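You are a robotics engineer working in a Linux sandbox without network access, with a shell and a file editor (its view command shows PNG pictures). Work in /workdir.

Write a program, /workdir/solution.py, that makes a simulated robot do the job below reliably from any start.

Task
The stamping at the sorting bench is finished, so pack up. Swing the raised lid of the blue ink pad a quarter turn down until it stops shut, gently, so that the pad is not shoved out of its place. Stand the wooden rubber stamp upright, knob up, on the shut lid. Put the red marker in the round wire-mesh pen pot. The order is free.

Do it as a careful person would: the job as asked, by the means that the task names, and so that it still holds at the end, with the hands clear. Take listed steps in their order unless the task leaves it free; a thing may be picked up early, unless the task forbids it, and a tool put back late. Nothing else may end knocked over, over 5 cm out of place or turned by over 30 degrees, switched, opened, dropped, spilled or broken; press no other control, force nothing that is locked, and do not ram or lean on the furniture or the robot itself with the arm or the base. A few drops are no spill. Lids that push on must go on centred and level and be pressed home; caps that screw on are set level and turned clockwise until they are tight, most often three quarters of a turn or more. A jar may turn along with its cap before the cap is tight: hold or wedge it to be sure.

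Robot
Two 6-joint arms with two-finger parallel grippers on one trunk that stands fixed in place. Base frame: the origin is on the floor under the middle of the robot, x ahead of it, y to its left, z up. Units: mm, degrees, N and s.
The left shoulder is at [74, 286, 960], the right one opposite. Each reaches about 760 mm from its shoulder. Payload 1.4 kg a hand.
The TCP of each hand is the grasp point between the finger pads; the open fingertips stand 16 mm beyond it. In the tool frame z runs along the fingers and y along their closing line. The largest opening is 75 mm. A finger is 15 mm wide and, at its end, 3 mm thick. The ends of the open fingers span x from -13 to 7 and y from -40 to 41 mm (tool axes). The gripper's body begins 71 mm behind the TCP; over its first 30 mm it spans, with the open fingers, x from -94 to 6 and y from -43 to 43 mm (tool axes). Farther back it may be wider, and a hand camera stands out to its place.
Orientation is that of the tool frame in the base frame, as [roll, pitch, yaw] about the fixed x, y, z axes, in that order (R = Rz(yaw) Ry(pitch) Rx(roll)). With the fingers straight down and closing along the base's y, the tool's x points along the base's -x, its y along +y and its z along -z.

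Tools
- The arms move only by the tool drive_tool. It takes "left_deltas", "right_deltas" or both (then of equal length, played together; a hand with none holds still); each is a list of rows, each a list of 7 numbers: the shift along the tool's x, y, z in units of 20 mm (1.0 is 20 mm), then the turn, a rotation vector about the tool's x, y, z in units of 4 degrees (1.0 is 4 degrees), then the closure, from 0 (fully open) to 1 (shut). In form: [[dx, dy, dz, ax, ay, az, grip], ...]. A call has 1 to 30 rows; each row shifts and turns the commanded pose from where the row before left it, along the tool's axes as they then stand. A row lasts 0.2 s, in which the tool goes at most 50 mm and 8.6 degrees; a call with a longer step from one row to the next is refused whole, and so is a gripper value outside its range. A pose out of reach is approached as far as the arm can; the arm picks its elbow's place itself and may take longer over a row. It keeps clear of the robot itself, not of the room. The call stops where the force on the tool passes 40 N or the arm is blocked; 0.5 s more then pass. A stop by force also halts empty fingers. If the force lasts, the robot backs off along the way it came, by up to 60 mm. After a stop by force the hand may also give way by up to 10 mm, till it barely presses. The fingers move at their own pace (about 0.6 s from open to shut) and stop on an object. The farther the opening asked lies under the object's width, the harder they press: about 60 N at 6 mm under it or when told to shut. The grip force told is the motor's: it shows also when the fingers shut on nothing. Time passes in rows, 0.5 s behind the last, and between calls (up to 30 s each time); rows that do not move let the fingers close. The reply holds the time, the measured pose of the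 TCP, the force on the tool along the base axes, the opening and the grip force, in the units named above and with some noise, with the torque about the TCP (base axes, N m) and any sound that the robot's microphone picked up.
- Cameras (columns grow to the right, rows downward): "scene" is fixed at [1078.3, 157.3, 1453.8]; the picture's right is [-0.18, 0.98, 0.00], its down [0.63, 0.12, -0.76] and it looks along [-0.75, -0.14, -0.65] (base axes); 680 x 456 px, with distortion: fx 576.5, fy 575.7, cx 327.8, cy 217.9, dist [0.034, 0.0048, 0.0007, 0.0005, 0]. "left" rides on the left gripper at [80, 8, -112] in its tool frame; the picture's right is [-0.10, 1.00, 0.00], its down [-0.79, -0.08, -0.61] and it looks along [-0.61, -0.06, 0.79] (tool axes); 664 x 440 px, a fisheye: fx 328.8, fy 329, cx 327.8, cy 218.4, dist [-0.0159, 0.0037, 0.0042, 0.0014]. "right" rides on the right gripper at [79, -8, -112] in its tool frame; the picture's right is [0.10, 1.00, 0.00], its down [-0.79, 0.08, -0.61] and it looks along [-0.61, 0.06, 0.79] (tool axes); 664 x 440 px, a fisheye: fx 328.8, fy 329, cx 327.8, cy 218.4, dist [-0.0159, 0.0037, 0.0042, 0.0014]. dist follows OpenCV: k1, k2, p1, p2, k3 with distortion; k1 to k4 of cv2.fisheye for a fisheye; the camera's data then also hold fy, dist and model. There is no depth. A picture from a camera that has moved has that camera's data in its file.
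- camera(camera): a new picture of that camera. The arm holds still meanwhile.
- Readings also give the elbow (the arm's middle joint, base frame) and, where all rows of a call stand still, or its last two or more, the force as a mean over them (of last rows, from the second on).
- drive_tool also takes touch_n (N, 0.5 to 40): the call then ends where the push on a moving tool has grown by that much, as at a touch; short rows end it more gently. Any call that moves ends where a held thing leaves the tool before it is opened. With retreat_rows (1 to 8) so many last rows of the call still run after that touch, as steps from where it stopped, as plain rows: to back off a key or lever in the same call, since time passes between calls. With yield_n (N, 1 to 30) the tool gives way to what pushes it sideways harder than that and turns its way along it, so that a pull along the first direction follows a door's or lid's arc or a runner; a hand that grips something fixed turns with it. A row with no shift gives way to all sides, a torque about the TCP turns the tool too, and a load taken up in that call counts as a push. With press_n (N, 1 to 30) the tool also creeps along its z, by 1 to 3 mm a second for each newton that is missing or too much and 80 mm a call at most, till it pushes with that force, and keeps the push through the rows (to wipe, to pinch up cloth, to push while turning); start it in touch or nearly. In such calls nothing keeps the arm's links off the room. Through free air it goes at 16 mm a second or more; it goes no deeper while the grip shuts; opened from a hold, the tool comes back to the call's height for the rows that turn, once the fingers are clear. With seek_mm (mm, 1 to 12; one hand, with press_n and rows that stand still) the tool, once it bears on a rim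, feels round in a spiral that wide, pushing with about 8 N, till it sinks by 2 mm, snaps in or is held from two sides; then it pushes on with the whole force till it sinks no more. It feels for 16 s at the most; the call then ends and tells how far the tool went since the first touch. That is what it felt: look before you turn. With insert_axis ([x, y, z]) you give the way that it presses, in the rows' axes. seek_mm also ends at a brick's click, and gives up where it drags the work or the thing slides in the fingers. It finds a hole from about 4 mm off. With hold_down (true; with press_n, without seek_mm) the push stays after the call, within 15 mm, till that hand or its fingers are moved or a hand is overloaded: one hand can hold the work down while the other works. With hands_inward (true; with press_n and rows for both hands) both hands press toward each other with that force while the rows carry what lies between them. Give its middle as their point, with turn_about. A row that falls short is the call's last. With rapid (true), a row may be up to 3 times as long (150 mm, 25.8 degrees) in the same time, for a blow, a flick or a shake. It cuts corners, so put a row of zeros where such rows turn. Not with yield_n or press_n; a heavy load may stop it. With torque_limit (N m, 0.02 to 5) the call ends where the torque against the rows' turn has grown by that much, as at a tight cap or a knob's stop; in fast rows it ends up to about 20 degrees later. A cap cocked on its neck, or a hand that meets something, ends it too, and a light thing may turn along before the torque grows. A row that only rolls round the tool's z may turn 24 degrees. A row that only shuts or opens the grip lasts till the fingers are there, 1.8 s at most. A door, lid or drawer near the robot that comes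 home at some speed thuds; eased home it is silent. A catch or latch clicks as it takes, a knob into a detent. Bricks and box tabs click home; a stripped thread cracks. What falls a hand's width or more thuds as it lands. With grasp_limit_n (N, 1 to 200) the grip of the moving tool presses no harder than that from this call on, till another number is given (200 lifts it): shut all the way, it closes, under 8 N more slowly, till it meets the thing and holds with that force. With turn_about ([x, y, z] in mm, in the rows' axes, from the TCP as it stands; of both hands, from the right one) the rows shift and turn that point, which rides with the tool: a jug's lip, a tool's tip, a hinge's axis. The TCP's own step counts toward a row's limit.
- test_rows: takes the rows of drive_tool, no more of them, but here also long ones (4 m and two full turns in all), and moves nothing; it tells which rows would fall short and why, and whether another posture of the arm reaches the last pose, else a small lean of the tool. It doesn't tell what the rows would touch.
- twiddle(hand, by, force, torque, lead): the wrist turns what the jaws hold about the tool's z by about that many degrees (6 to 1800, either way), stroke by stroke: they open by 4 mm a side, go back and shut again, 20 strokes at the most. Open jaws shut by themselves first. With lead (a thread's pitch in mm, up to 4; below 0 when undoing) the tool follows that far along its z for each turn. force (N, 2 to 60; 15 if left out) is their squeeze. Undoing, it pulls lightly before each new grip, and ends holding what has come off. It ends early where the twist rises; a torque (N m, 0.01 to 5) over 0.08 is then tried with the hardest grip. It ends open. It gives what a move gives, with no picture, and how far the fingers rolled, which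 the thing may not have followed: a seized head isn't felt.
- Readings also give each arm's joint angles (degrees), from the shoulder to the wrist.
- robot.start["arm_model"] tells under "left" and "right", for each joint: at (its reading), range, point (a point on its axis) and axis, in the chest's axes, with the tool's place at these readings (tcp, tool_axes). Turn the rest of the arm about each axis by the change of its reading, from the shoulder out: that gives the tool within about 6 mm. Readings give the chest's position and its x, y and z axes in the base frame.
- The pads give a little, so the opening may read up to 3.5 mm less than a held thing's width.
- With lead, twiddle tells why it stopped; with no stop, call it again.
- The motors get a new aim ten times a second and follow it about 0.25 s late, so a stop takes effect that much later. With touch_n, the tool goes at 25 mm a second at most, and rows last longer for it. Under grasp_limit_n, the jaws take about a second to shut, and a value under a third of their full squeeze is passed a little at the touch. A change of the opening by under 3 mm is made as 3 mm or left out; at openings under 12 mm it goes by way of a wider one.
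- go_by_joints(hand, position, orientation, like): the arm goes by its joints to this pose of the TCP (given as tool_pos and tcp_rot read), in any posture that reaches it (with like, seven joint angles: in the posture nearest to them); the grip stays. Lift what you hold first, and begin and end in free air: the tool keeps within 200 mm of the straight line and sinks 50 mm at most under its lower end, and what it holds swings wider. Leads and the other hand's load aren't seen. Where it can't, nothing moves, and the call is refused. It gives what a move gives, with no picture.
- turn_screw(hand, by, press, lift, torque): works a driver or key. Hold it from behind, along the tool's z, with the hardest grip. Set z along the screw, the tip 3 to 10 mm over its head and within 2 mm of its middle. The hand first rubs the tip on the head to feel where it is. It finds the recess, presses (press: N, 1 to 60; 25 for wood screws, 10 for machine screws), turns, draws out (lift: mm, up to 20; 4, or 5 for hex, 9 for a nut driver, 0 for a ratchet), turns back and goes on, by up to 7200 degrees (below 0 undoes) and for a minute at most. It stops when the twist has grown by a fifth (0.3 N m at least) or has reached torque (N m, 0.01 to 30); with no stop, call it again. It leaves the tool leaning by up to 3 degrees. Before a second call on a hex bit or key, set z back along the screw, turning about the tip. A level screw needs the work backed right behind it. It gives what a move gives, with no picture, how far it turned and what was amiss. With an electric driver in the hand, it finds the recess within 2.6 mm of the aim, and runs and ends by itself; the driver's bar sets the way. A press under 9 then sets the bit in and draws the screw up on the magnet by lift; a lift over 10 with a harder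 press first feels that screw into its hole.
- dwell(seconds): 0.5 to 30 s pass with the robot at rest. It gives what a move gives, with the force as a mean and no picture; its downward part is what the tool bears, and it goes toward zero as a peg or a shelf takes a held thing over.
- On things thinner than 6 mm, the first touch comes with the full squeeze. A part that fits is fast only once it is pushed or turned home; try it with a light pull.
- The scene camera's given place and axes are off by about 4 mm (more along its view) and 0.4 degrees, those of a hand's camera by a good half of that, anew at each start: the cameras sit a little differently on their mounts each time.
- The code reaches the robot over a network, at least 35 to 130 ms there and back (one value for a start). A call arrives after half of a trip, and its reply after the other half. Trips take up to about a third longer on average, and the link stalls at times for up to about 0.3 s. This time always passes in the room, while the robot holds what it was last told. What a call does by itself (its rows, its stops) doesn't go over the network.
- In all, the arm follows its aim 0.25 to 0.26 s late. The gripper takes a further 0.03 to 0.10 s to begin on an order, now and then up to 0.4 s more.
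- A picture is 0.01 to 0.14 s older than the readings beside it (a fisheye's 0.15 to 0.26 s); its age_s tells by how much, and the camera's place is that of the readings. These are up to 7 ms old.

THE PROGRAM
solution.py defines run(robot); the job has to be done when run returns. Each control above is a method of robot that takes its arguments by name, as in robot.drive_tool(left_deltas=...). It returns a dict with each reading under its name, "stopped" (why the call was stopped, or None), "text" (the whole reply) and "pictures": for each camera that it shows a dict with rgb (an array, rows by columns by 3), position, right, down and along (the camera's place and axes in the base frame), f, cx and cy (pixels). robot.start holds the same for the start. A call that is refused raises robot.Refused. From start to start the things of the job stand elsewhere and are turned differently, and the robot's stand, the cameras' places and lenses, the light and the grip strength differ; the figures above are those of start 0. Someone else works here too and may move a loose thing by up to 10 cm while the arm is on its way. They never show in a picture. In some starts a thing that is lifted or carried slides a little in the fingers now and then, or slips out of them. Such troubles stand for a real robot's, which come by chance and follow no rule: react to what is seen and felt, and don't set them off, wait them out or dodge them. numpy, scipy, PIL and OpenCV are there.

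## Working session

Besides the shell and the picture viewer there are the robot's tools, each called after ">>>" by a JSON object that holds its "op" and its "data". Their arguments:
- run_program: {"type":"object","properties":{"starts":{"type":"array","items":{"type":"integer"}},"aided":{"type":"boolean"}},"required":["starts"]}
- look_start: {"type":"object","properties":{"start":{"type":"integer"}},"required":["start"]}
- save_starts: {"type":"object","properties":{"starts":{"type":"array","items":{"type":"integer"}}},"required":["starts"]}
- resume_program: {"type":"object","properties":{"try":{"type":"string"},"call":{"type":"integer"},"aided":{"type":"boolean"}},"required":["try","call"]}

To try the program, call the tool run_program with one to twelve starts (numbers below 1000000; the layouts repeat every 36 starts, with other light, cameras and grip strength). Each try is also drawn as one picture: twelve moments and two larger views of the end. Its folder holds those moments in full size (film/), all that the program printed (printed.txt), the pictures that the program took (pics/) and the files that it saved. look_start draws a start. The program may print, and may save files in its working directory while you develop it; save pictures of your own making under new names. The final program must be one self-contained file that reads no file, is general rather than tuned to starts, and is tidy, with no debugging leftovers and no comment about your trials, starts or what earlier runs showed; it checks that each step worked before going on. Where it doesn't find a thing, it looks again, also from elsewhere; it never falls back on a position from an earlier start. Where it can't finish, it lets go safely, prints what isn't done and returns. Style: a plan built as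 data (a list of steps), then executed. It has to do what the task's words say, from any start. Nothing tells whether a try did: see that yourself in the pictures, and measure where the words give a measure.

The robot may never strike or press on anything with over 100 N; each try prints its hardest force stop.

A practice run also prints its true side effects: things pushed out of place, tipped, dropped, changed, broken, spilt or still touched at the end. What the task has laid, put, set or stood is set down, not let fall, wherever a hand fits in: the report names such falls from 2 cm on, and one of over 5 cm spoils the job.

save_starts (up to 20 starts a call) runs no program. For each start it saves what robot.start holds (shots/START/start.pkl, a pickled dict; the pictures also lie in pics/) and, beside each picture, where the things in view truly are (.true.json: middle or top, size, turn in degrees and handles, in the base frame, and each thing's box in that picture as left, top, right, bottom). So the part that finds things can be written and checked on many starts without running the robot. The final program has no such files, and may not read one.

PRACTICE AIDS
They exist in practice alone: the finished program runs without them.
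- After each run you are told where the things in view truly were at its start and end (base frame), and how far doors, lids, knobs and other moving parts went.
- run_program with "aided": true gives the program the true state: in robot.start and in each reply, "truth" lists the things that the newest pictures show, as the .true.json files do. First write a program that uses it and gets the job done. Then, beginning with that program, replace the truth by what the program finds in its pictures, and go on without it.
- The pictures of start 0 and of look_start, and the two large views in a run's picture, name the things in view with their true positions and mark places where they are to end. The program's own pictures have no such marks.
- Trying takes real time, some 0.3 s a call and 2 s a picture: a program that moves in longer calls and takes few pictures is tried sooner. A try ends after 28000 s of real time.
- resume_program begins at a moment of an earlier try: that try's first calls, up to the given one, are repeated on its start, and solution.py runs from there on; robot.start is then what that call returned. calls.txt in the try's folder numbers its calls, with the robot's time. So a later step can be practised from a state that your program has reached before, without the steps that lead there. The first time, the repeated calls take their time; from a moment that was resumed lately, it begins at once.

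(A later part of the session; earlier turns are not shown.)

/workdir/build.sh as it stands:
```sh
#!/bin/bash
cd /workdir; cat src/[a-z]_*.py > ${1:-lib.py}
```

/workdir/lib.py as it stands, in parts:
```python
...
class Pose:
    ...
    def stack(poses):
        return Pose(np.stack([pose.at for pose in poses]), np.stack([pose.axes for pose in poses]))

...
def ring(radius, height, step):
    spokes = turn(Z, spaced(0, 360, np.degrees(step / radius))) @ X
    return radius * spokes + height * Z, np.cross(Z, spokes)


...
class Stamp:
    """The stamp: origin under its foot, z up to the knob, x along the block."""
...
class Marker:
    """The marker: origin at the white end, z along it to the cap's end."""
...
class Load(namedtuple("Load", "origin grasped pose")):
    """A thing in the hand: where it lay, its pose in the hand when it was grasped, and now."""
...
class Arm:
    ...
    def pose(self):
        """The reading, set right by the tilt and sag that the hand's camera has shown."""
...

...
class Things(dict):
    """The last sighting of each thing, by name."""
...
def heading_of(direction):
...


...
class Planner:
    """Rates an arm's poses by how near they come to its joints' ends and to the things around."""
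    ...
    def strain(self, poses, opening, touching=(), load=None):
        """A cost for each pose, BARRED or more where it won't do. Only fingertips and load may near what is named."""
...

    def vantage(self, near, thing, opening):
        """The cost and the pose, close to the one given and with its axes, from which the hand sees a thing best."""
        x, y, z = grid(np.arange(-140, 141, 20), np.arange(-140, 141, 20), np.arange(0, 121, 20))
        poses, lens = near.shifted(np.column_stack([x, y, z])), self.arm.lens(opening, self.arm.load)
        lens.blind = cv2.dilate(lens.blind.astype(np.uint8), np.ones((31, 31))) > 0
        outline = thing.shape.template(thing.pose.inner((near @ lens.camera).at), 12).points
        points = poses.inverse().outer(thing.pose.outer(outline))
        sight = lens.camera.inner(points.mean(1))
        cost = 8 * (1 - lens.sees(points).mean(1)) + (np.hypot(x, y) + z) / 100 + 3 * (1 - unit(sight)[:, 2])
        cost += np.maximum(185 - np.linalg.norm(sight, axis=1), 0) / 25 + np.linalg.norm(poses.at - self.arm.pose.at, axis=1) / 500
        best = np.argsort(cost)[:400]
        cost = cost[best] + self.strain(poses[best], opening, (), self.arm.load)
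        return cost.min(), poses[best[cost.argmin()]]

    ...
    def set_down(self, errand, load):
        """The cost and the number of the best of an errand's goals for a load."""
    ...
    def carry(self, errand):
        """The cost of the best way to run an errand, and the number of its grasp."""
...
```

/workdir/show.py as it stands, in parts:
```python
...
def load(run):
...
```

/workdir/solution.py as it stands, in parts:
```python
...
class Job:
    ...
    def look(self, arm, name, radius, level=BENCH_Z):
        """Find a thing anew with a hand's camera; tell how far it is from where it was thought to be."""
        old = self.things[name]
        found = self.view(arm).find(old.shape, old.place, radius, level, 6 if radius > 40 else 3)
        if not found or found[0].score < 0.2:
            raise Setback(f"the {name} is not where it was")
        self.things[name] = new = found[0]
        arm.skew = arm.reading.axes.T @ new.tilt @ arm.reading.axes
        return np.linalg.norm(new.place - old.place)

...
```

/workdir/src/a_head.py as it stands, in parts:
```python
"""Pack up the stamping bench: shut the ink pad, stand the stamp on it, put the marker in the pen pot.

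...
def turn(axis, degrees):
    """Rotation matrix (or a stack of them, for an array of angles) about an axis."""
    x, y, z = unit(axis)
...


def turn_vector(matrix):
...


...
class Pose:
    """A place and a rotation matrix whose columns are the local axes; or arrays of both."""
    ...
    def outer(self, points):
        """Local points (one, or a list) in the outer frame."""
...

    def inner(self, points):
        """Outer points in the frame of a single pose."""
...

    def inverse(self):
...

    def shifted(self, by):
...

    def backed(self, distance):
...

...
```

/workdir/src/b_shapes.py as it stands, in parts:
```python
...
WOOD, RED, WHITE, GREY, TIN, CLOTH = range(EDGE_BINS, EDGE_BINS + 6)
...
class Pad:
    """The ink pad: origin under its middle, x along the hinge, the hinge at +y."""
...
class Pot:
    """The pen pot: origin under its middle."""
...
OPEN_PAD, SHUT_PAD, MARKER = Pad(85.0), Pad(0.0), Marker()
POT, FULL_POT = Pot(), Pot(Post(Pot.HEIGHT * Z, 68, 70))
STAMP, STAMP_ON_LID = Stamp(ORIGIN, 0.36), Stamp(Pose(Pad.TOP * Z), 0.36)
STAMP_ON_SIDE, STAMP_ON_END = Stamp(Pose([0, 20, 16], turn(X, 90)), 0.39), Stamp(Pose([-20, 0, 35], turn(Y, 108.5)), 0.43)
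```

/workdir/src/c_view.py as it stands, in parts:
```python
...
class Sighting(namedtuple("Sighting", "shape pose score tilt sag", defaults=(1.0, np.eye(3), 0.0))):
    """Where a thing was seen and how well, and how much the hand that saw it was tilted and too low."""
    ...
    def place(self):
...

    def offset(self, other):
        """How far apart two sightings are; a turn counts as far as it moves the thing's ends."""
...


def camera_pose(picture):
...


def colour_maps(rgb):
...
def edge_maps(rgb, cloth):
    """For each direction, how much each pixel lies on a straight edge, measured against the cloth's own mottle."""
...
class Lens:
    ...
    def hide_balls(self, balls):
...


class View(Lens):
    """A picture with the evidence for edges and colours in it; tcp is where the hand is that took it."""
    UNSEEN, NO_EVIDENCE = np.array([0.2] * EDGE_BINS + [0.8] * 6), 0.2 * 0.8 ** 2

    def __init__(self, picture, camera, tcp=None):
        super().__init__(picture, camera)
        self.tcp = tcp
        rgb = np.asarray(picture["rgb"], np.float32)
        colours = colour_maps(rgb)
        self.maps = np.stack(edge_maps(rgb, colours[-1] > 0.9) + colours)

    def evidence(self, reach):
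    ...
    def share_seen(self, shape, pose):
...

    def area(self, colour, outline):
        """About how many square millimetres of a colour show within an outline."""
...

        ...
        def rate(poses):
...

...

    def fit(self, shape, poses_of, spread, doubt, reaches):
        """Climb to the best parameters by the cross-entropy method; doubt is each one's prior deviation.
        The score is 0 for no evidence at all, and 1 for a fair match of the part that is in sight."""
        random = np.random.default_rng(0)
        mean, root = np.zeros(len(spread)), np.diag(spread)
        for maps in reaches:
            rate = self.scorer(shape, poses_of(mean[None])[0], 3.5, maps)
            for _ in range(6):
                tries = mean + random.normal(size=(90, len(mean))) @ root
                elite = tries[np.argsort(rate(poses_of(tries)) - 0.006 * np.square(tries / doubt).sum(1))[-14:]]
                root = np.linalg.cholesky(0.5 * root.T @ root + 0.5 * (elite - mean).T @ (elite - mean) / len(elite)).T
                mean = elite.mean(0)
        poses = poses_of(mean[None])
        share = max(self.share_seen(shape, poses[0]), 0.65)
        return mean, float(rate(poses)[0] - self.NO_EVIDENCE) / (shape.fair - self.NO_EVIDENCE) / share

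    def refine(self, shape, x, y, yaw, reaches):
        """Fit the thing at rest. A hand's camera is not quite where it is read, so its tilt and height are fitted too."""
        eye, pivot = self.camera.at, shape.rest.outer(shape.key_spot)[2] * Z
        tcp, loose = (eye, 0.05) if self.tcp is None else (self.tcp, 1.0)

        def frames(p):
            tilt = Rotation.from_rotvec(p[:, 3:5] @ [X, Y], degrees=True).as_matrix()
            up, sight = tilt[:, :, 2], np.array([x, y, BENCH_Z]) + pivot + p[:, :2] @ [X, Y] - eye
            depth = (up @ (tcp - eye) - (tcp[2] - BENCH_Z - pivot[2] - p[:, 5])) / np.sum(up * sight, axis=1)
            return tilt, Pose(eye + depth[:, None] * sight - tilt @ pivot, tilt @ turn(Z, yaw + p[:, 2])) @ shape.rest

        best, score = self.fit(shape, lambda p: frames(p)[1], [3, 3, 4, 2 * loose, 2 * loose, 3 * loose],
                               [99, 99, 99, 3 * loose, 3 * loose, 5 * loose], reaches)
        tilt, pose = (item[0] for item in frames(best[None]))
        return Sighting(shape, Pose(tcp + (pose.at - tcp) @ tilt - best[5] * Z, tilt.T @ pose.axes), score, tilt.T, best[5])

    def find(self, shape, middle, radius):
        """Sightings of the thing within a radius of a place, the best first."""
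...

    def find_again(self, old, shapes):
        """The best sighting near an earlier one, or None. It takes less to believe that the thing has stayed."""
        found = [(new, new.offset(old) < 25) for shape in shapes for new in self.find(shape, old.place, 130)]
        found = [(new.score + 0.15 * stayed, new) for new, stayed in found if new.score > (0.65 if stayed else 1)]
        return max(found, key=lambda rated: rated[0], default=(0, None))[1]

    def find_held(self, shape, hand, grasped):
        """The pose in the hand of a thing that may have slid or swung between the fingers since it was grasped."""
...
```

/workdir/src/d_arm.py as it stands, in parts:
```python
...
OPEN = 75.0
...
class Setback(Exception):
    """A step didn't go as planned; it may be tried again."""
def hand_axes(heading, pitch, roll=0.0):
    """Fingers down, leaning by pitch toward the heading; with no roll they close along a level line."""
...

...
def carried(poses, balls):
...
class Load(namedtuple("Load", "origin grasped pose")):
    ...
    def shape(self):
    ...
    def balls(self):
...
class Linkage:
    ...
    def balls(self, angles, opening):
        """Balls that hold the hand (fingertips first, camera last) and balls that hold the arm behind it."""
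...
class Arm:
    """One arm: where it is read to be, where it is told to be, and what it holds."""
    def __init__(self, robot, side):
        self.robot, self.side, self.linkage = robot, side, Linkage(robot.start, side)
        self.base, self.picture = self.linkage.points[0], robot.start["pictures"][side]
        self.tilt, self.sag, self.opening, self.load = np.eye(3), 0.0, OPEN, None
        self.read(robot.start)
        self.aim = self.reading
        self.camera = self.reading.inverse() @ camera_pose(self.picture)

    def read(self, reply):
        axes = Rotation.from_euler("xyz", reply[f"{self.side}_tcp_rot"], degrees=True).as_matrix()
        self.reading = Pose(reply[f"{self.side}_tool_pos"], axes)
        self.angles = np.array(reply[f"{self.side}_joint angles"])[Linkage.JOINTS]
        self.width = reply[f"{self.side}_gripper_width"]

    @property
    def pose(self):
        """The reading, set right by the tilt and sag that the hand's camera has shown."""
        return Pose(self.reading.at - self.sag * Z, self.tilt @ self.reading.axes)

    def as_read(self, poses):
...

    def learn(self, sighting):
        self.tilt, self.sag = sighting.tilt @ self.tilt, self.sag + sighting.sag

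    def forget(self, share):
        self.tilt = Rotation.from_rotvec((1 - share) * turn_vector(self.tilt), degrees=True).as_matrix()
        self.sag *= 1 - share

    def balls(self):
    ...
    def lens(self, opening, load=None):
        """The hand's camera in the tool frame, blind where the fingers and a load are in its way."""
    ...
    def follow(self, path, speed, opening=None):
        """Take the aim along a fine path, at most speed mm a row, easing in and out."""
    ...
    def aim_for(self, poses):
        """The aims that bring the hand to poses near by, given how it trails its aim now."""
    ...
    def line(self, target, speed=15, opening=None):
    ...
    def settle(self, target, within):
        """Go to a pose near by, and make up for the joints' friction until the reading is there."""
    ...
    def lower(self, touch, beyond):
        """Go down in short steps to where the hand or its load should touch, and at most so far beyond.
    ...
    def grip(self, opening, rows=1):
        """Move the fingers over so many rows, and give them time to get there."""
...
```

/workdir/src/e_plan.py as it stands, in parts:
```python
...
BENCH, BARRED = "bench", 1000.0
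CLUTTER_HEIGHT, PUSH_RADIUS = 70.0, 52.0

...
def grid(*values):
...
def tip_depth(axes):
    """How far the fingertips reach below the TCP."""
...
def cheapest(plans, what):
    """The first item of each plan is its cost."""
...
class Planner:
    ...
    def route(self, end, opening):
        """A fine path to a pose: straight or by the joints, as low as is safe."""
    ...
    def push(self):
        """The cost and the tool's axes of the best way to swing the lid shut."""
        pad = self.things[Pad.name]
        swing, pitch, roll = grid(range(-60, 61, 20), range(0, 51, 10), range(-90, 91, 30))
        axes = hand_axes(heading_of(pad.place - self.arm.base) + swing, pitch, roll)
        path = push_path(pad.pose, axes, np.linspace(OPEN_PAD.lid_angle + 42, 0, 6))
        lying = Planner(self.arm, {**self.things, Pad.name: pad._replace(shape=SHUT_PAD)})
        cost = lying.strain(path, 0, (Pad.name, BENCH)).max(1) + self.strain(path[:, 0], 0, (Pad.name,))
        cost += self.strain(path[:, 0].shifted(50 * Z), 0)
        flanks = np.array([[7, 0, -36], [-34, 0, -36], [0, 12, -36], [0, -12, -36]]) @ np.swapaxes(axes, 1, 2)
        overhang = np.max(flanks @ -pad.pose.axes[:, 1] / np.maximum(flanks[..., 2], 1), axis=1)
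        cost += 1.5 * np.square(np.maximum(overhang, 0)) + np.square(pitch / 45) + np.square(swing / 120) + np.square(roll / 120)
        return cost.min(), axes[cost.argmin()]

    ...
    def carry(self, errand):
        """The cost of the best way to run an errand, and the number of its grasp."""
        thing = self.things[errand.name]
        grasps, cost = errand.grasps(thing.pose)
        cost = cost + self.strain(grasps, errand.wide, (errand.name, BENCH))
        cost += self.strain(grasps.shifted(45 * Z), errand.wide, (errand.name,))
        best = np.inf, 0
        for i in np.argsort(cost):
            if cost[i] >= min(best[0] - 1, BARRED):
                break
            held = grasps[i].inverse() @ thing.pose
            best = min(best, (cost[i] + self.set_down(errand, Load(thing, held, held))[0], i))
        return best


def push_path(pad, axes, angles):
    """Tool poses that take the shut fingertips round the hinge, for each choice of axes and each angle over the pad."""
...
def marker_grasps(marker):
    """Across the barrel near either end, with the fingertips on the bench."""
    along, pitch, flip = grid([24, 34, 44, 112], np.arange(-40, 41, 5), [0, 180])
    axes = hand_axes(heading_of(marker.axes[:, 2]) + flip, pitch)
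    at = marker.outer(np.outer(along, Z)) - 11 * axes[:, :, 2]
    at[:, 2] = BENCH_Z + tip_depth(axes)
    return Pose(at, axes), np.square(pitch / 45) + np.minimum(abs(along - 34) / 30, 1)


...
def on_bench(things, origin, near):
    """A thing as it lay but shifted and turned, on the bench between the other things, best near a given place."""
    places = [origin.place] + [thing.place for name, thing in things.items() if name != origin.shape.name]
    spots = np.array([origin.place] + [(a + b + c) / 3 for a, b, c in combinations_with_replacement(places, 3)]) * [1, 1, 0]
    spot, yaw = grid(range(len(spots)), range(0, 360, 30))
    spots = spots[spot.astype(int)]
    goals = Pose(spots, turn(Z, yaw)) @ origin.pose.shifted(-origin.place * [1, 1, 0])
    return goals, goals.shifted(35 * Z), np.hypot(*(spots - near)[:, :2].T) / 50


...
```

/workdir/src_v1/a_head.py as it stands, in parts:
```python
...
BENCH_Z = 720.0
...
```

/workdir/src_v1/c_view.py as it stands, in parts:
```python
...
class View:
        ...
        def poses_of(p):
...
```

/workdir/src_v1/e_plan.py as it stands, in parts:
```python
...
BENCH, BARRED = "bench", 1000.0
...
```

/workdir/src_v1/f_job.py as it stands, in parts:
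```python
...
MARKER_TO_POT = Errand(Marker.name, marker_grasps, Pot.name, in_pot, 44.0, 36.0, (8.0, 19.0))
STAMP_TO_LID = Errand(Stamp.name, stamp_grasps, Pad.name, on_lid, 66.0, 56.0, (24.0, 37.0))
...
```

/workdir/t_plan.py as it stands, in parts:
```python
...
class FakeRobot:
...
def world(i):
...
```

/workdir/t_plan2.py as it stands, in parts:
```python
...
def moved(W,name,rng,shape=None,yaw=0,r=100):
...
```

```bash
cd /workdir && export OMP_NUM_THREADS=1 OPENBLAS_NUM_THREADS=1 && cat > t_plan3.py <<'E'
from t_plan2 import *
def why(A,W,E):
    s=''
    for a in A:
        P=Planner(a,W); G,c=E.grasps(W[E.name].pose); c0=c+Planner(a,Things()).strain(G,E.wide,(E.name,BENCH)); c=c+P.strain(G,E.wide,(E.name,BENCH))
        put=min(P.set_down(E,Load(W[E.name],h,h))[0] for h in [G[i].inverse()@W[E.name].pose for i in range(0,len(c),3)])
        s+=f' {a.side[0]}: pick {c.min():.0f} (alone {c0.min():.0f}) put {put:.0f}'
    return s+' '+' '.join(f"{n[-3:]} {t.place[:2].round().astype(int).tolist()}" for n,t in W.items())+f' yaw {heading_of(W[E.name].pose.axes[:,2]):.0f}'
def one(i):
    r=FakeRobot(i); W0=world(i); rng=np.random.default_rng(i); out=[]
    A=[Arm(r,h) for h in ('left','right')]
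    W1=Things(W0); W1[Pad.name]=W0[Pad.name]._replace(shape=SHUT_PAD)
    W2=Things(W1); del W2[Marker.name]; W2[Pot.name]=W2[Pot.name]._replace(shape=FULL_POT)
    for k in range(4):
        moved(W0,Pad.name,rng,yaw=20)
        for tag,W,E in [('pot',moved(W1,Pot.name,rng),MARKER_TO_POT),('marker',moved(W1,Marker.name,rng,yaw=25),MARKER_TO_POT),('any',moved(W1,Marker.name,rng,yaw=180,r=150),MARKER_TO_POT),
            ('stamp',moved(W2,Stamp.name,rng,yaw=25),STAMP_TO_LID),('pad',moved(W2,Pad.name,rng,yaw=25),STAMP_TO_LID),('side',moved(W2,Stamp.name,rng,STAMP_ON_SIDE,180),STAMP_TO_LID),('end',moved(W2,Stamp.name,rng,STAMP_ON_END,180),STAMP_TO_LID)]:
            if tag=='end' and (k or i%3): continue
            if min(Planner(a,W).carry(E)[0] for a in A)>=1000: out.append(f'{tag} {i}'+why(A,W,E))
    return out
if __name__=='__main__':
    with mp.Pool(2) as p: print('\n'.join(sorted(sum(p.map(one,range(36)),[]))))
E
time python t_plan3.py | sed 's/, /,/g'
```

```text
any 0 l: pick inf (alone inf) put 1 r: pick inf (alone inf) put 1 pad [463,-162] amp [567,-231] ker [693,3] pot [427,309] yaw -179
any 10 l: pick inf (alone inf) put 1 r: pick inf (alone inf) put 1 pad [596,-149] amp [438,-238] ker [677,-69] pot [471,187] yaw 88
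any 11 l: pick inf (alone inf) put 1 r: pick inf (alone inf) put 1 pad [494,-119] amp [451,-308] ker [715,35] pot [415,285] yaw -57
any 16 l: pick 1 (alone 21) put 1 r: pick inf (alone inf) put 1 pad [572,-119] amp [427,-262] ker [639,152] pot [448,184] yaw 165
any 16 l: pick inf (alone inf) put 1 r: pick inf (alone inf) put 1 pad [572,-119] amp [427,-262] ker [654,51] pot [448,184] yaw 78
any 21 l: pick 1009 (alone 1030) put 1 r: pick inf (alone inf) put 1 pad [584,-43] amp [536,-239] ker [663,46] pot [476,330] yaw -74
any 23 l: pick inf (alone inf) put 1 r: pick inf (alone inf) put 1 pad [528,-233] amp [388,-290] ker [658,41] pot [422,99] yaw -71
any 23 l: pick inf (alone inf) put 1 r: pick inf (alone inf) put 1 pad [528,-233] amp [388,-290] ker [702,66] pot [422,99] yaw 125
any 24 l: pick inf (alone inf) put 1 r: pick 1 (alone 22) put 1 pad [562,-110] amp [440,-207] ker [609,0] pot [470,274] yaw -150
any 24 l: pick inf (alone inf) put 1 r: pick inf (alone inf) put 1 pad [562,-110] amp [440,-207] ker [681,1] pot [470,274] yaw 81
any 27 l: pick 1019 (alone 22) put 1 r: pick inf (alone inf) put 1 pad [540,-102] amp [348,-175] ker [641,-15] pot [464,115] yaw 140
any 28 l: pick inf (alone inf) put 1 r: pick inf (alone inf) put 1 pad [642,-254] amp [531,-203] ker [665,88] pot [578,188] yaw 50
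any 29 l: pick inf (alone inf) put 1 r: pick inf (alone inf) put 1 pad [483,-227] amp [352,-193] ker [624,112] pot [517,140] yaw 81
any 3 l: pick inf (alone inf) put 1 r: pick inf (alone inf) put 1 pad [459,-14] amp [354,-43] ker [589,79] pot [518,249] yaw -103
any 30 l: pick 2 (alone 22) put 1 r: pick inf (alone inf) put 1 pad [571,-94] amp [349,-77] ker [574,128] pot [421,152] yaw -100
any 5 l: pick inf (alone inf) put 1 r: pick inf (alone inf) put 1 pad [527,-40] amp [374,-112] ker [636,54] pot [574,161] yaw -96
any 5 l: pick inf (alone inf) put 1 r: pick inf (alone inf) put 1 pad [527,-40] amp [374,-112] ker [662,1] pot [574,161] yaw 81
any 6 l: pick 3 (alone 21) put 1 r: pick inf (alone inf) put 1 pad [462,-84] amp [410,-252] ker [545,41] pot [459,165] yaw 142
any 7 l: pick 2 (alone 21) put 1 r: pick 3 (alone 21) put 1 pad [418,-126] amp [328,-165] ker [556,18] pot [500,90] yaw -169
any 8 l: pick inf (alone inf) put 1 r: pick inf (alone inf) put 1 pad [528,-207] amp [346,-276] ker [660,102] pot [380,176] yaw 79
end 15 l: pick 1038 (alone 1071) put 1011 r: pick 3 (alone 21) put 3 pad [353,-377] amp [229,-408] pot [499,-8] yaw 44
end 18 l: pick inf (alone inf) put 4 r: pick 0 (alone 20) put 1 pad [429,-174] amp [368,-362] pot [350,139] yaw -30
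end 21 l: pick 1022 (alone 1062) put 6 r: pick 0 (alone 21) put 1 pad [584,-43] amp [531,-176] pot [476,330] yaw -2
end 27 l: pick 1011 (alone 28) put 4 r: pick 1 (alone 21) put 3 pad [540,-102] amp [371,-260] pot [464,115] yaw -8
end 6 l: pick inf (alone inf) put 2 r: pick 1 (alone 21) put 3 pad [462,-84] amp [413,-319] pot [459,165] yaw -52
end 9 l: pick 1022 (alone 33) put 3 r: pick 0 (alone 21) put 2 pad [496,-94] amp [383,-260] pot [389,275] yaw 12
marker 1 l: pick 1008 (alone 21) put 1 r: pick 1008 (alone 21) put 1 pad [544,-98] amp [424,-219] ker [557,-35] pot [436,238] yaw -5
marker 12 l: pick 1006 (alone 21) put 1 r: pick 1015 (alone 21) put 1 pad [607,-105] amp [469,-380] ker [584,33] pot [434,108] yaw -21
marker 16 l: pick 2 (alone 21) put 1 r: pick inf (alone inf) put 1 pad [572,-119] amp [427,-262] ker [640,94] pot [448,184] yaw -10
marker 23 l: pick 2 (alone 21) put 1 r: pick 1020 (alone 21) put 1 pad [528,-233] amp [388,-290] ker [627,64] pot [422,99] yaw -2
marker 24 l: pick 1 (alone 22) put 1 r: pick 1 (alone 21) put 1 pad [562,-110] amp [440,-207] ker [681,9] pot [470,274] yaw 8
marker 26 l: pick 1 (alone 21) put 1 r: pick 2 (alone 21) put 1 pad [477,-46] amp [341,-180] ker [560,30] pot [343,68] yaw 11
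marker 28 l: pick 1 (alone 22) put 1 r: pick 0 (alone 21) put 1 pad [642,-254] amp [531,-203] ker [641,-63] pot [578,188] yaw 2
marker 28 l: pick 1013 (alone 1036) put 1 r: pick 0 (alone 21) put 1 pad [642,-254] amp [531,-203] ker [634,-22] pot [578,188] yaw 22
pad 13 l: pick inf (alone inf) put inf r: pick 1 (alone 4) put 1009 pad [168,-445] amp [139,-519] pot [467,-70] yaw 0
pot 12 l: pick 1010 (alone 21) put 1 r: pick 1010 (alone 21) put 1 pad [607,-105] amp [469,-380] ker [573,5] pot [404,21] yaw 0
pot 12 l: pick 4 (alone 21) put 1 r: pick 4 (alone 21) put 1 pad [607,-105] amp [469,-380] ker [573,5] pot [486,69] yaw 0
pot 23 l: pick 1007 (alone 21) put 1 r: pick 1007 (alone 21) put 1 pad [528,-233] amp [388,-290] ker [573,5] pot [444,37] yaw 0
pot 32 l: pick 1009 (alone 21) put 1 r: pick 1009 (alone 21) put 1 pad [570,-90] amp [329,-319] ker [523,55] pot [511,116] yaw 0
side 15 l: pick 1036 (alone 1071) put 2 r: pick 7 (alone 27) put 1 pad [353,-377] amp [186,-439] pot [499,-8] yaw 72
side 15 l: pick inf (alone inf) put 1 r: pick 9 (alone 24) put 1 pad [353,-377] amp [261,-416] pot [499,-8] yaw 178
stamp 20 l: pick inf (alone inf) put inf r: pick 7 (alone 10) put 1 pad [277,-433] amp [120,-440] pot [453,-42] yaw 0
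real	1m36.485s
user	2m59.448s
sys	0m0.563s
```

```bash
cd /workdir && export OMP_NUM_THREADS=1 OPENBLAS_NUM_THREADS=1 && cat > src/f_job.py <<'E'


# ---------------------------------------------------------------- the job

FORMS = {Pad.name: (OPEN_PAD, SHUT_PAD), Pot.name: (POT,), Marker.name: (MARKER,),
         Stamp.name: (STAMP, STAMP_ON_SIDE, STAMP_ON_END)}


class Job:
    def __init__(self, robot):
        self.robot, self.things, self.missed = robot, Things(), {}
        self.arms = [Arm(robot, side) for side in ("left", "right")]
        self.arm = self.arms[0]

    # ---- moving about

    def planner(self, arm=None):
        return Planner(arm or self.arm, self.things)

    def travel(self, target, opening):
        arm = self.arm
        path = self.planner().route(target, max(opening, arm.width))
        arm.follow(arm.as_read(path), 22 if arm.load else 35, opening)

    def park(self):
        for self.arm in sorted(self.arms, key=lambda arm: arm is not self.arm):
            if np.linalg.norm(self.arm.pose.at - self.arm.home.at) > 45:
                self.travel(self.arm.home, OPEN)

    def take_turn(self, arm):
        """Only one arm at a time is over the bench."""
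        if arm is not self.arm:
            self.park()
        self.arm = arm

    def withdraw(self):
        """Straight up, until hand and load are clear of everything."""
        arm = self.arm
        poses = arm.pose.shifted(np.outer(range(0, 161, 20), Z))
        costs = self.planner().strain(poses, OPEN if arm.load is None else arm.width, (), arm.load)
        rise = np.argmin(costs + 20 * np.maximum(BENCH_Z + 130 - poses.at[:, 2], 0) / 100 + np.arange(len(costs)) / 2)
        if rise:
            arm.line(poses[rise].shifted(12 * Z), 12)

    # ---- looking

    def view(self, arm=None):
        """A picture from the scene camera or a hand's. The hand's also shows how its load sits."""
        camera = arm.side if arm else "scene"
        picture = self.robot.camera(camera=camera)["pictures"][camera]
        if arm is None:
            view = View(picture, camera_pose(picture))
        else:
            arm.reading = camera_pose(picture) @ arm.camera.inverse()
            view = View(picture, arm.pose @ arm.camera, arm.pose.at)
            view.blind = arm.lens(arm.width).blind
            if arm.load:
                arm.load = arm.load._replace(pose=view.find_held(arm.load.shape, arm.pose, arm.load.grasped))
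                view.blind = arm.lens(arm.width, arm.load).blind
        for other in self.arms:
            if other is not arm:
                view.hide_balls(other.balls())
        return view

    def glance(self):
        """Note what the scene camera sees to have been moved."""
        view = self.view()
        for name, old in self.things.items():
            new = view.find_again(old, [old.shape])
            if new and np.linalg.norm(new.place - old.place) > 45:
                self.things[name] = new

    def locate(self, *names):
        """Find the things whose places are not known: by the scene camera, else by the hands' from several sides."""
        lost = [name for name in names if name not in self.things]
        if not lost:
            return self.glance()
        self.park()
        view, hint = self.view(), 450 * X
        for name in lost:
            found = view.find_best(FORMS[name], 400 * X, 750)
            if found and found.score > 1 and not (name in self.missed and found.offset(self.missed.pop(name)) < 40):
                self.things[name] = found
            elif found:
                hint = found.place
        lookouts = [(arm, *lookout) for arm in self.arms for lookout in arm.lookouts()]
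        nearest = min(self.arms, key=lambda arm: np.linalg.norm(arm.base - hint))
        for arm, pose, spot in sorted(lookouts, key=lambda item: (item[0] is not nearest, np.linalg.norm(item[2] - hint))):
            if all(name in self.things for name in lost):
                break
            self.take_turn(arm)
            self.travel(pose, OPEN)
            view = self.view(arm)
            for name in lost:
                found = name not in self.things and view.find_best(FORMS[name], spot, 260)
                if found and found.score > 1:
                    self.things[name] = found

    def look(self, name, shapes=None, view=None):
        """Find a thing anew with the working hand's camera, and learn from it how the hand is held."""
        old = self.things[name]
        new = (view or self.view(self.arm)).find_again(old, shapes or [old.shape])
        if new is None:
            self.missed[name] = self.things.pop(name)
            raise Setback(f"the {name} is not where it was")
        self.things[name] = new
        self.arm.learn(new)
        if new.shape is not old.shape:
            raise Setback(f"the {name} is not as it was thought to be")

    def confirm(self, name):
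        """A last look from where the hand is, which may hide the thing."""
        view, old = self.view(self.arm), self.things[name]
        if view.share_seen(old.shape, old.pose) > 0.55:
            self.look(name, view=view)
        elif (new := view.find_again(old, [old.shape])) and new.score > 1 and new.offset(old) > 25:
            self.things[name] = new
        if self.things[name].offset(old) > 25:
            raise Setback(f"the {name} has been moved")

    def inspect(self, name, near, opening, shapes=None):
        vantage = self.planner().vantage(near, self.things[name], max(opening, self.arm.width))
        self.travel(*cheapest([vantage], f"see the {name}"), opening)
        self.look(name, shapes)

    def overlook(self, name, height, swing=0):
        """Take either empty hand to where it looks down on a thing, and give its picture."""
        thing, plans = self.things[name], []
        for arm, pitch in product(self.arms, (0, 20, 40)):
            near = Pose([*thing.place[:2], BENCH_Z + height], hand_axes(heading_of(thing.place - arm.base) + swing, pitch))
            cost, pose = self.planner(arm).vantage(near, thing, OPEN)
            plans.append((cost + pitch / 30 + 3 * (arm is not self.arm), arm, pose))
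        arm, pose = cheapest(plans, f"see the {name}")
        self.take_turn(arm)
        self.travel(pose, OPEN)
        return self.view(arm)

    # ---- handling

    def shut_lid(self):
        """Draw the shut fingertips slowly over the hinge from behind the lid, then feel that it lies on the pad."""
        if self.things[Pad.name].shape is SHUT_PAD:
            return
        axes, arm = cheapest([(*self.planner(arm).push(), arm) for arm in self.arms], "reach the lid")
        self.take_turn(arm)

        def arc():
            return push_path(self.things[Pad.name].pose, axes, np.linspace(PUSH_START, 12, 24))

        self.inspect(Pad.name, arc()[0].shifted(90 * Z), OPEN)
        self.inspect(Pad.name, arc()[0].shifted(55 * Z), OPEN)
        axes, = cheapest([self.planner().push()], "reach the lid")
        self.travel(arc()[0].shifted(50 * Z), 0.0)
        self.confirm(Pad.name)
        arm.settle(arc()[0], 3)
        self.confirm(Pad.name)
        arm.follow(arm.aim_for(arc()), 5)
        pad = self.things[Pad.name] = self.things[Pad.name]._replace(shape=SHUT_PAD)
        arm.lower(push_path(pad.pose, axes, [0])[0], 12)
        arm.line(arm.pose.shifted(60 * Z))

    def bring_near(self, errand):
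        """Where neither hand can take a thing straight to its goal, first lay it somewhere better."""
        def least_cost(things):
            return min(Planner(arm, things).carry(errand)[0] for arm in self.arms)

        if least_cost(self.things) < BARRED:
            return
        origin = self.things[errand.name]
        goals, entries, cost = on_bench(self.things, origin, self.things[errand.target].place)
        cost += [least_cost(Things({**self.things, errand.name: origin._replace(pose=goal)})) for goal in goals]
        relay = errand._replace(target=BENCH, goals=lambda things: (goals, entries, cost))
        self.pick(relay)
        self.set_down(relay)
        self.locate(errand.name)

    def pick(self, errand):
        name = errand.name
        choice, arm = cheapest([(*self.planner(arm).carry(errand), arm) for arm in self.arms], f"take the {name}")
        self.take_turn(arm)

        def grasp():
            return errand.grasps(self.things[name].pose)[0][choice]

        self.inspect(name, grasp().shifted(100 * Z), OPEN, FORMS[name])
        choice, = cheapest([self.planner().carry(errand)], f"take the {name}")
        self.travel(grasp().shifted(50 * Z), errand.wide)
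        self.confirm(name)
        arm.settle(grasp().shifted(27 * Z), 3)
        self.confirm(name)
        if grasp().at[2] - tip_depth(grasp().axes) > BENCH_Z + 5:
            arm.settle(grasp().shifted(14 * Z), 2)
            arm.settle(grasp(), 2)
        elif not -12 < arm.lower(grasp(), 12) < 12:
            raise Setback(f"the fingertips did not find the bench beside the {name}")
        held = grasp().inverse() @ self.things[name].pose
        self.confirm(name)
        arm.grip(0.0, 6)
        origin = self.things.pop(name)
        if not errand.width[0] < arm.width < errand.width[1]:
            arm.grip(errand.wide, 4)
            raise Setback(f"the grip on the {name} is {arm.width} mm wide")
        arm.load = Load(origin, held, held)
        arm.line(arm.pose.shifted(60 * Z), 10)

    def set_down(self, errand):
        arm, what = self.arm, f"set the {errand.name} down"

        def hand(stage):
            return errand.goals(self.things)[stage][choice] @ arm.load.pose.inverse()

        self.glance()
        choice, = cheapest([self.planner().set_down(errand, arm.load)], what)
        if errand.target != BENCH:
            self.inspect(errand.target, hand(ENTRY), 0.0)
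            choice, = cheapest([self.planner().set_down(errand, arm.load)], what)
        self.travel(hand(ENTRY), 0.0)
        self.confirm(errand.target) if errand.target != BENCH else self.view(arm)
        arm.settle(hand(ENTRY), 4)
        if not -18 < arm.lower(hand(GOAL), 18) < 18:
            raise Setback(f"the {errand.name} did not come to rest at the right height")
        if errand.target != BENCH:
            self.confirm(errand.target)
        self.let_go(errand.free)

    def let_go(self, opening):
        arm = self.arm
        arm.load = None
        arm.grip(arm.width + 3, 2)
        arm.grip(opening, 5)
        arm.line(arm.pose.backed(50), 10)
        arm.line(arm.pose.shifted(50 * Z), 20)

    def put_back(self):
        """Free the hand: set its load down on the bench, best where it lay."""
        if self.arm.load:
            origin = self.arm.load.origin
            goals = on_bench(self.things, origin, origin.place)
            self.set_down(ERRANDS[origin.shape.name]._replace(target=BENCH, goals=lambda things: goals))

    def put_down_here(self):
        """The last resort to free the hand: straight down until something bears the load."""
        if self.arm.load:
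            self.arm.lower(self.arm.pose.shifted((BENCH_Z - self.arm.pose.at[2]) * Z), 0)
            self.let_go(ERRANDS[self.arm.load.shape.name].free)

    # ---- checking

    def check_lid(self):
        self.look(Pad.name, FORMS[Pad.name], self.overlook(Pad.name, 130))
        self.require_shut_lid()

    def require_shut_lid(self):
        if self.things[Pad.name].shape is not SHUT_PAD:
            raise Setback("the lid is not shut")

    def check_marker(self):
        """Its red barrel shows in the pot's mouth, and it is not lying beside the pot."""
        for swing in (0, 40, -40) * (Marker.name not in self.things):
            self.things[Pot.name] = self.things[Pot.name]._replace(shape=FULL_POT)
            view = self.overlook(Pot.name, 225, swing)
            self.look(Pot.name, view=view)
            pot = self.things[Pot.name]
            lying = view.find_best([MARKER], pot.place, 190)
            if lying and lying.score > 1:
                break
            if view.area(RED, view.as_seen(pot).outer(ring(Pot.RADIUS, Pot.HEIGHT, 10)[0])) > 100:
                return
        self.things[Pot.name] = self.things[Pot.name]._replace(shape=POT)
        raise Setback("the marker is not in the pot")

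    def check_stamp(self):
        """It stands on the lid, and still does with the hands out of the way."""
        if Stamp.name not in self.things:
            self.things[Stamp.name] = Sighting(STAMP_ON_LID, self.things[Pad.name].pose @ STAMP_ON_LID.rest)
            self.look(Stamp.name, [STAMP_ON_LID, STAMP_ON_SIDE], self.overlook(Stamp.name, 160))
            view, stamp = self.view(self.arm), self.things[Stamp.name]
            view.hide_balls(carried(stamp.pose, Stamp.balls))
            self.look(Pad.name, view=view)
            self.park()
            self.glance()
        stamp = self.things[Stamp.name]
        x, y, _ = self.things[Pad.name].pose.inner(stamp.pose.at)
        if stamp.shape is not STAMP_ON_LID or abs(x) > 30 or abs(y) > 20:
            raise Setback("the stamp is not standing on the lid")

    # ---- running a list of actions

    def do(self, actions):
        """Whether all actions went through."""
        try:
            for action, *arguments in actions:
                action(self, *arguments)
        except (Setback, self.robot.Refused) as setback:
            print(f"setback: {setback}")
            return False
        return True

    def attempt(self, actions):
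        """The same, but after a setback the hand is left empty and clear."""
        if self.do(actions):
            return True
        any(self.do(recovery) for recovery in RECOVERIES)
        return False


# ---------------------------------------------------------------- the plan

Step = namedtuple("Step", "title actions checks")
TRIES = 6
PLAN = [
    Step("shut the lid of the ink pad",
         actions=[(Job.locate, Pad.name, Pot.name, Marker.name, Stamp.name),
                  (Job.shut_lid,)],
         checks=[(Job.check_lid,)]),
    Step("put the marker in the pen pot",
         actions=[(Job.locate, Pot.name, Marker.name),
                  (Job.bring_near, MARKER_TO_POT),
                  (Job.pick, MARKER_TO_POT),
                  (Job.set_down, MARKER_TO_POT)],
         checks=[(Job.check_marker,)]),
    Step("stand the stamp on the shut lid",
         actions=[(Job.locate, Pad.name, Stamp.name),
                  (Job.require_shut_lid,),
                  (Job.bring_near, STAMP_TO_LID),
                  (Job.pick, STAMP_TO_LID),
                  (Job.set_down, STAMP_TO_LID)],
         checks=[(Job.check_stamp,)]),
]
RECOVERIES = 3 * [[(Job.withdraw,), (Job.put_back,)]] + [[(Job.put_down_here,)]]


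def run(robot):
    job, undone = Job(robot), []
    for step in PLAN:
        for _ in range(TRIES):
            job.attempt(step.actions)
            if job.attempt(step.checks):
                break
        else:
            undone.append(step.title)
    any(job.attempt([(Job.park,)]) for _ in range(3))
    print(f"Not done: {'; '.join(undone)}." if undone else "All done.")
E
python - <<'E'
s=open('src/e_plan.py').read()
s=s.replace("CLUTTER_HEIGHT, PUSH_RADIUS = 70.0, 52.0","CLUTTER_HEIGHT = 70.0\nPUSH_RADIUS, PUSH_START = 52.0, OPEN_PAD.lid_angle + 42\nGOAL, ENTRY = 0, 1")
s=s.replace("np.linspace(OPEN_PAD.lid_angle + 42, 0, 6)","np.linspace(PUSH_START, 0, 6)")
s=s.replace("        for i in np.argsort(cost):\n","        for i in np.argsort(cost)[:120]:\n")
s=s.replace("grid(range(len(spots)), range(0, 360, 30))","grid(range(len(spots)), range(0, 360, 45))")
s=s.replace("grid([24, 34, 44, 112], np.arange(-40, 41, 5), [0, 180])","grid([24, 34, 44, 78, 112], np.arange(-40, 41, 5), [0, 180])")
s+="ERRANDS = {errand.name: errand for errand in (MARKER_TO_POT, STAMP_TO_LID)}\n"
open('src/e_plan.py','w').write(s)
s=open('src/d_arm.py').read()
s=s.replace('''        self.camera = self.reading.inverse() @ camera_pose(self.picture)
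''','''        self.camera = self.reading.inverse() @ camera_pose(self.picture)
        self.home = self.raised(50, 270, 1020, 15)

    def raised(self, outward, radius, height, pitch):
        """A pose by its bearing from the arm's base, away from the other arm."""
        heading = outward * np.sign(self.base[1])
        return Pose([*(self.base + radius * turn(Z, heading) @ X)[:2], height], hand_axes(heading, pitch))

    def lookouts(self):
        """Poses from which to search the bench, each with the spot that the camera sees best."""
        return [(self.raised(outward, radius, 950, pitch), self.raised(outward, spot, BENCH_Z, 0).at)
                for outward in (-45, -5, 40) for radius, pitch, spot in ((300, 0, 340), (400, 20, 540))]
''')
s=s.replace('''    def learn(self, sighting):
        self.tilt, self.sag = sighting.tilt @ self.tilt, self.sag + sighting.sag

    def forget(self, share):
        self.tilt = Rotation.from_rotvec((1 - share) * turn_vector(self.tilt), degrees=True).as_matrix()
        self.sag *= 1 - share
''','''    def learn(self, sighting):
        self.tilt, self.sag = sighting.tilt @ self.tilt, self.sag + sighting.sag
''')
open('src/d_arm.py','w').write(s)
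s=open('src/c_view.py').read()
s=s.replace('''    def find_again(self''','''    def find_best(self, shapes, middle, radius):
        found = [sighting for shape in shapes for sighting in self.find(shape, middle, radius)]
        return max(found, key=lambda sighting: sighting.score, default=None)

    def find_again(self''')
open('src/c_view.py','w').write(s)
E
```

```text
(no output)
```

```bash
cd /workdir && export OMP_NUM_THREADS=1 OPENBLAS_NUM_THREADS=1 && python - <<'E'
s=open('src/c_view.py').read()
s=s.replace('''    """A picture with the evidence for edges and colours in it; tcp is where the hand is that took it."""''','''    """A picture with the evidence for edges and colours in it."""''')
s=s.replace('''    def __init__(self, picture, camera, tcp=None):
        super().__init__(picture, camera)
        self.tcp = tcp
        rgb = np.asarray(picture["rgb"], np.float32)
        colours = colour_maps(rgb)
        self.maps = np.stack(edge_maps(rgb, colours[-1] > 0.9) + colours)
''','''    def __init__(self, picture):
        super().__init__(picture, camera_pose(picture))
        self.tcp, self.likeliest = None, np.zeros(6)
        rgb = np.asarray(picture["rgb"], np.float32)
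        colours = colour_maps(rgb)
        self.maps = np.stack(edge_maps(rgb, colours[-1] > 0.9) + colours)

    def mount(self, arm):
        """Put the camera where the hand is believed to be. Fits will lean back a little toward the plain reading."""
        self.camera, self.tcp = arm.pose @ arm.camera, arm.pose.at
        self.likeliest = 0.35 * np.array([0, 0, 0, *turn_vector(arm.tilt)[:2], -arm.sag])
''')
s=s.replace('''    def fit(self, shape, poses_of, spread, doubt, reaches):
        """Climb to the best parameters by the cross-entropy method; doubt is each one's prior deviation.''','''    def fit(self, shape, poses_of, spread, doubt, reaches, likeliest=0.0):
        """Climb to the best parameters by the cross-entropy method; doubt is each one's prior deviation.''')
s=s.replace('''                elite = tries[np.argsort(rate(poses_of(tries)) - 0.006 * np.square(tries / doubt).sum(1))[-14:]]
''','''                unlikely = 0.006 * np.square((tries - likeliest) / doubt).sum(1)
                elite = tries[np.argsort(rate(poses_of(tries)) - unlikely)[-14:]]
''')
s=s.replace("[99, 99, 99, 3 * loose, 3 * loose, 5 * loose], reaches)","[99, 99, 99, 3 * loose, 3 * loose, 5 * loose], reaches, self.likeliest)")
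open('src/c_view.py','w').write(s)

s=open('src/f_job.py').read()
def rep(a,b):
    global s
    assert a in s, a
    s=s.replace(a,b)
i=s.index("    def travel("); j=s.index("    # ---- looking")
s=s[:i]+'''    def travel(self, target, opening=OPEN):
        arm = self.arm
        opening, speed = (arm.opening, 22) if arm.load else (opening, 35)
        arm.follow(arm.as_read(self.planner().route(target, max(opening, arm.width))), speed, opening)

    def park(self):
        for arm in sorted(self.arms, key=lambda arm: arm is not self.arm):
            if np.linalg.norm(arm.pose.at - arm.home.at) > 45:
                self.arm = arm
                self.travel(arm.home)

    def take_turn(self, arm):
        """Only one arm at a time is over the bench."""
        if any(np.linalg.norm(other.pose.at - other.home.at) > 45 for other in self.arms if other is not arm):
            self.park()
        self.arm = arm

    def withdraw(self):
        """Straight up, until hand and load are clear of everything."""
        arm = self.arm
        poses = arm.pose.shifted(np.outer(range(0, 161, 20), Z))
        costs = self.planner().strain(poses, arm.width if arm.load else OPEN, (), arm.load)
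        rise = np.argmin(np.maximum(costs + BARRED * (poses.at[:, 2] < BENCH_Z + 120), 4))
        if rise:
            arm.line(poses[rise].shifted(12 * Z), 12)

    def face(self, name, near):
        """Go to where, close to a pose, the hand's camera sees a thing well."""
        self.travel(*cheapest([self.planner().vantage(near, self.things[name])], f"see the {name}"))

    def overlook(self, name, height, swing=0):
        """Take either empty hand to where it looks down on a thing."""
        thing, plans = self.things[name], []
        for arm, pitch in product(self.arms, (0, 20, 40)):
            near = Pose([*thing.place[:2], BENCH_Z + height], hand_axes(heading_of(thing.place - arm.base) + swing, pitch))
            cost, pose = self.planner(arm).vantage(near, thing)
            plans.append((cost + pitch / 30 + 3 * (arm is not self.arm), arm, pose))
        arm, pose = cheapest(plans, f"see the {name}")
        self.take_turn(arm)
        self.travel(pose)

'''+s[j:]
rep('''        if arm is None:
            view = View(picture, camera_pose(picture))
        else:
            arm.reading = camera_pose(picture) @ arm.camera.inverse()
            view = View(picture, arm.pose @ arm.camera, arm.pose.at)
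''','''        view = View(picture)
        if arm:
            arm.reading = view.camera @ arm.camera.inverse()
            view.mount(arm)
''')
rep("            self.travel(pose, OPEN)\n            view = self.view(arm)","            self.travel(pose)\n            view = self.view(arm)")
i=s.index("    def look("); j=s.index("    # ---- handling")
s=s[:i]+'''    def look(self, name, shapes=None, view=None):
        """Find a thing anew with the working hand's camera, and learn from it how the hand is held."""
        old, view = self.things[name], view or self.view(self.arm)
        new = view.find_again(old, shapes or [old.shape])
        if new is None:
            self.missed[name] = self.things.pop(name)
            raise Setback(f"the {name} is not where it was")
        self.things[name] = new
        self.arm.learn(new)
        view.mount(self.arm)
        if new.shape is not old.shape:
            raise Setback(f"the {name} is not as it was thought to be")
        return view

    def confirm(self, name):
        """A further look from where the hand is, which may hide the thing."""
        view, old = self.view(self.arm), self.things[name]
        if view.share_seen(old.shape, old.pose) > 0.55:
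            self.look(name, view=view)
        elif (new := view.find_again(old, [old.shape])) and new.offset(old) > 25:
            self.things[name] = new
        if self.things[name].offset(old) > 25:
            raise Setback(f"the {name} has been moved")

'''+s[j:]
rep('''        self.inspect(Pad.name, arc()[0].shifted(90 * Z), OPEN)
        self.inspect(Pad.name, arc()[0].shifted(55 * Z), OPEN)
        axes, = cheapest([self.planner().push()], "reach the lid")
''','''        self.face(Pad.name, arc()[0].shifted(90 * Z))
        self.look(Pad.name)
        axes, = cheapest([self.planner().push()], "reach the lid")
        self.face(Pad.name, arc()[0].shifted(55 * Z))
        self.confirm(Pad.name)
''')
rep('''        self.inspect(name, grasp().shifted(100 * Z), OPEN, FORMS[name])
''','''        self.face(name, grasp().shifted(100 * Z))
        self.look(name, FORMS[name])
''')
rep('''            self.inspect(errand.target, hand(ENTRY), 0.0)
''','''            self.face(errand.target, hand(ENTRY))
            self.look(errand.target)
''')
rep("self.travel(hand(ENTRY), 0.0)","self.travel(hand(ENTRY))")
rep('''        self.confirm(errand.target) if errand.target != BENCH else self.view(arm)
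''','''        if errand.target != BENCH:
            self.confirm(errand.target)
''')
rep('''        if self.arm.load:
            self.arm.lower(self.arm.pose.shifted((BENCH_Z - self.arm.pose.at[2]) * Z), 0)
            self.let_go(ERRANDS[self.arm.load.shape.name].free)
''','''        arm = self.arm
        if arm.load:
            try:
                arm.lower(arm.pose.shifted((BENCH_Z - arm.pose.at[2]) * Z), 0)
            finally:
                self.let_go(arm.width + 25)
''')
rep('''        self.look(Pad.name, FORMS[Pad.name], self.overlook(Pad.name, 130))
''','''        self.overlook(Pad.name, 130)
        self.look(Pad.name, FORMS[Pad.name])
''')
rep('''            view = self.overlook(Pot.name, 225, swing)
            self.look(Pot.name, view=view)
            pot = self.things[Pot.name]
''','''            self.overlook(Pot.name, 225, swing)
            view, pot = self.look(Pot.name), self.things[Pot.name]
''')
rep("view.as_seen(pot).outer(","pot.pose.outer(")
rep('''            self.look(Stamp.name, [STAMP_ON_LID, STAMP_ON_SIDE], self.overlook(Stamp.name, 160))
            view, stamp = self.view(self.arm), self.things[Stamp.name]
            view.hide_balls(carried(stamp.pose, Stamp.balls))
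''','''            self.overlook(Stamp.name, 160)
            view = self.look(Stamp.name, [STAMP_ON_LID, STAMP_ON_SIDE])
            view.hide_balls(carried(self.things[Stamp.name].pose, Stamp.balls))
''')
open('src/f_job.py','w').write(s)
s=open('src/e_plan.py').read()
rep('''    def vantage(self, near, thing, opening):''','''    def vantage(self, near, thing):''')
rep('''        x, y, z = grid(np.arange(-140, 141, 20), np.arange(-140, 141, 20), np.arange(0, 121, 20))
''','''        x, y, z = grid(np.arange(-140, 141, 20), np.arange(-140, 141, 20), np.arange(0, 121, 20))
        opening = self.arm.width if self.arm.load else OPEN
''')
open('src/e_plan.py','w').write(s)
E
cat > devlog.py <<'E'


# ======== development only
import pickle, time, traceback, sys
LOG = dict(views=[], moves=[], notes=[])
def _pp(p): return (np.array(p.at), np.array(p.axes))
def _sn(shape): return [k for k in 'OPEN_PAD SHUT_PAD MARKER POT FULL_POT STAMP STAMP_ON_LID STAMP_ON_SIDE STAMP_ON_END'.split() if globals()[k] is shape][0]
def _where(): return [f.name for f in traceback.extract_stack() if f.name in Job.__dict__ or f.name in ('lower', 'settle', 'grip')]
def _sg(s): return s and (_sn(s.shape), _pp(s.pose), s.score, s.tilt, s.sag)
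class _Spy:
    def __init__(s, robot): s.robot, s.start, s.Refused, s.n, s.t = robot, robot.start, robot.Refused, 0, 0
    def camera(s, **k):
        s.n += 1; r = s.robot.camera(**k); s.last = r; s.t = r.get('t', s.t); return r
    def drive_tool(s, **k):
        s.n += 1; r = s.robot.drive_tool(**k); s.t = r['t']
        side = 'left' if 'left_deltas' in k else 'right'
        a = [x for x in JOB.arms if x.side == side][0]; aim = a.aim
        for row in k[side + '_deltas']: aim = aim @ Pose(np.array(row[:3]) * 20, Rotation.from_rotvec(np.array(row[3:6]) * 4, degrees=True).as_matrix())
        LOG['moves'].append(dict(n=s.n, t=r['t'], side=side, aim=_pp(aim), rows=len(k[side + '_deltas']), pos=r[side + '_tool_pos'], rot=r[side + '_tcp_rot'], F=r[side + '_contact_force'],
            w=r[side + '_gripper_width'], g=r[side + '_grasp_force'], q=r[side + '_joint angles'], stopped=r['stopped'], where=_where(),
            extra={k: v for k, v in r.items() if not k.startswith(('left_', 'right_', 'right joints', 'left joints', 'chest')) and k not in ('text', 't', 'stopped', 'truth', 'pictures')}))
        return r
    def __getattr__(s, n): return getattr(s.robot, n)
_init = Job.__init__
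def _i(self, robot):
    global JOB; JOB = self; _init(self, robot)
Job.__init__ = _i
_view = Job.view
def _v(self, arm=None):
    v = _view(self, arm)
    p = dict(v.picture); p['rgb'] = cv2.imencode('.png', np.asarray(p['rgb'], np.uint8))[1]
    v.entry = dict(n=self.robot.n, t=self.robot.t, cam=arm.side if arm else 'scene', picture=p, tcp=v.tcp, camera=_pp(v.camera), likeliest=v.likeliest, blind=np.packbits(v.blind), truth=self.robot.last.get('truth'), finds=[], notes=[],
        arms={a.side: dict(reading=_pp(a.reading), pose=_pp(a.pose), tilt=a.tilt, sag=a.sag, width=a.width, angles=a.angles, load=a.load and (_sn(a.load.shape), _pp(a.load.pose), _pp(a.load.grasped))) for a in self.arms},
        things={n: _sg(s) for n, s in self.things.items()}, where=_where())
    LOG['views'].append(v.entry); return v
Job.view = _v
def _wrap(name):
    f = getattr(View, name)
    def w(self, *a):
        r = f(self, *a)
        if hasattr(self, 'entry'):
            if name == 'area': self.entry['notes'].append(f'area {r:.0f}')
            else:
                old = a[0] if name == 'find_again' else None
                self.entry['finds'].append(dict(kind=name, old=_sg(old), new=_sg(r), camera=_pp(self.camera), tcp=self.tcp, share=old and self.share_seen(old.shape, old.pose), offset=old and r and r.offset(old), all=self._all)); 
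        self._all = []
        return r
    setattr(View, name, w)
for _n in ('find_again', 'find_best', 'area'): _wrap(_n)
_find = View.find
def _f(self, *a):
    r = _find(self, *a); self._all = getattr(self, '_all', []) + [_sg(x) for x in r]; return r
View.find = _f
_print = print
def print(*a):
    LOG['notes'].append((JOB.robot.n, JOB.robot.t, ' '.join(map(str, a)))); _print(f'#{JOB.robot.n} t{JOB.robot.t:.0f}', *a)
_run = run
def run(robot):
    try: _run(_Spy(robot))
    except Exception: traceback.print_exc(file=sys.stdout)
    finally: pickle.dump(LOG, open('log.pkl', 'wb'))
E
cat > mk.sh <<'E'
#!/bin/bash
cd /workdir; ./build.sh; cat lib.py devlog.py $1 > solution.py; python -c "import solution"
E
./mk.sh; python -m pyflakes lib.py 2>&1 | head
```

```text
python3.13: No module named pyflakes
```

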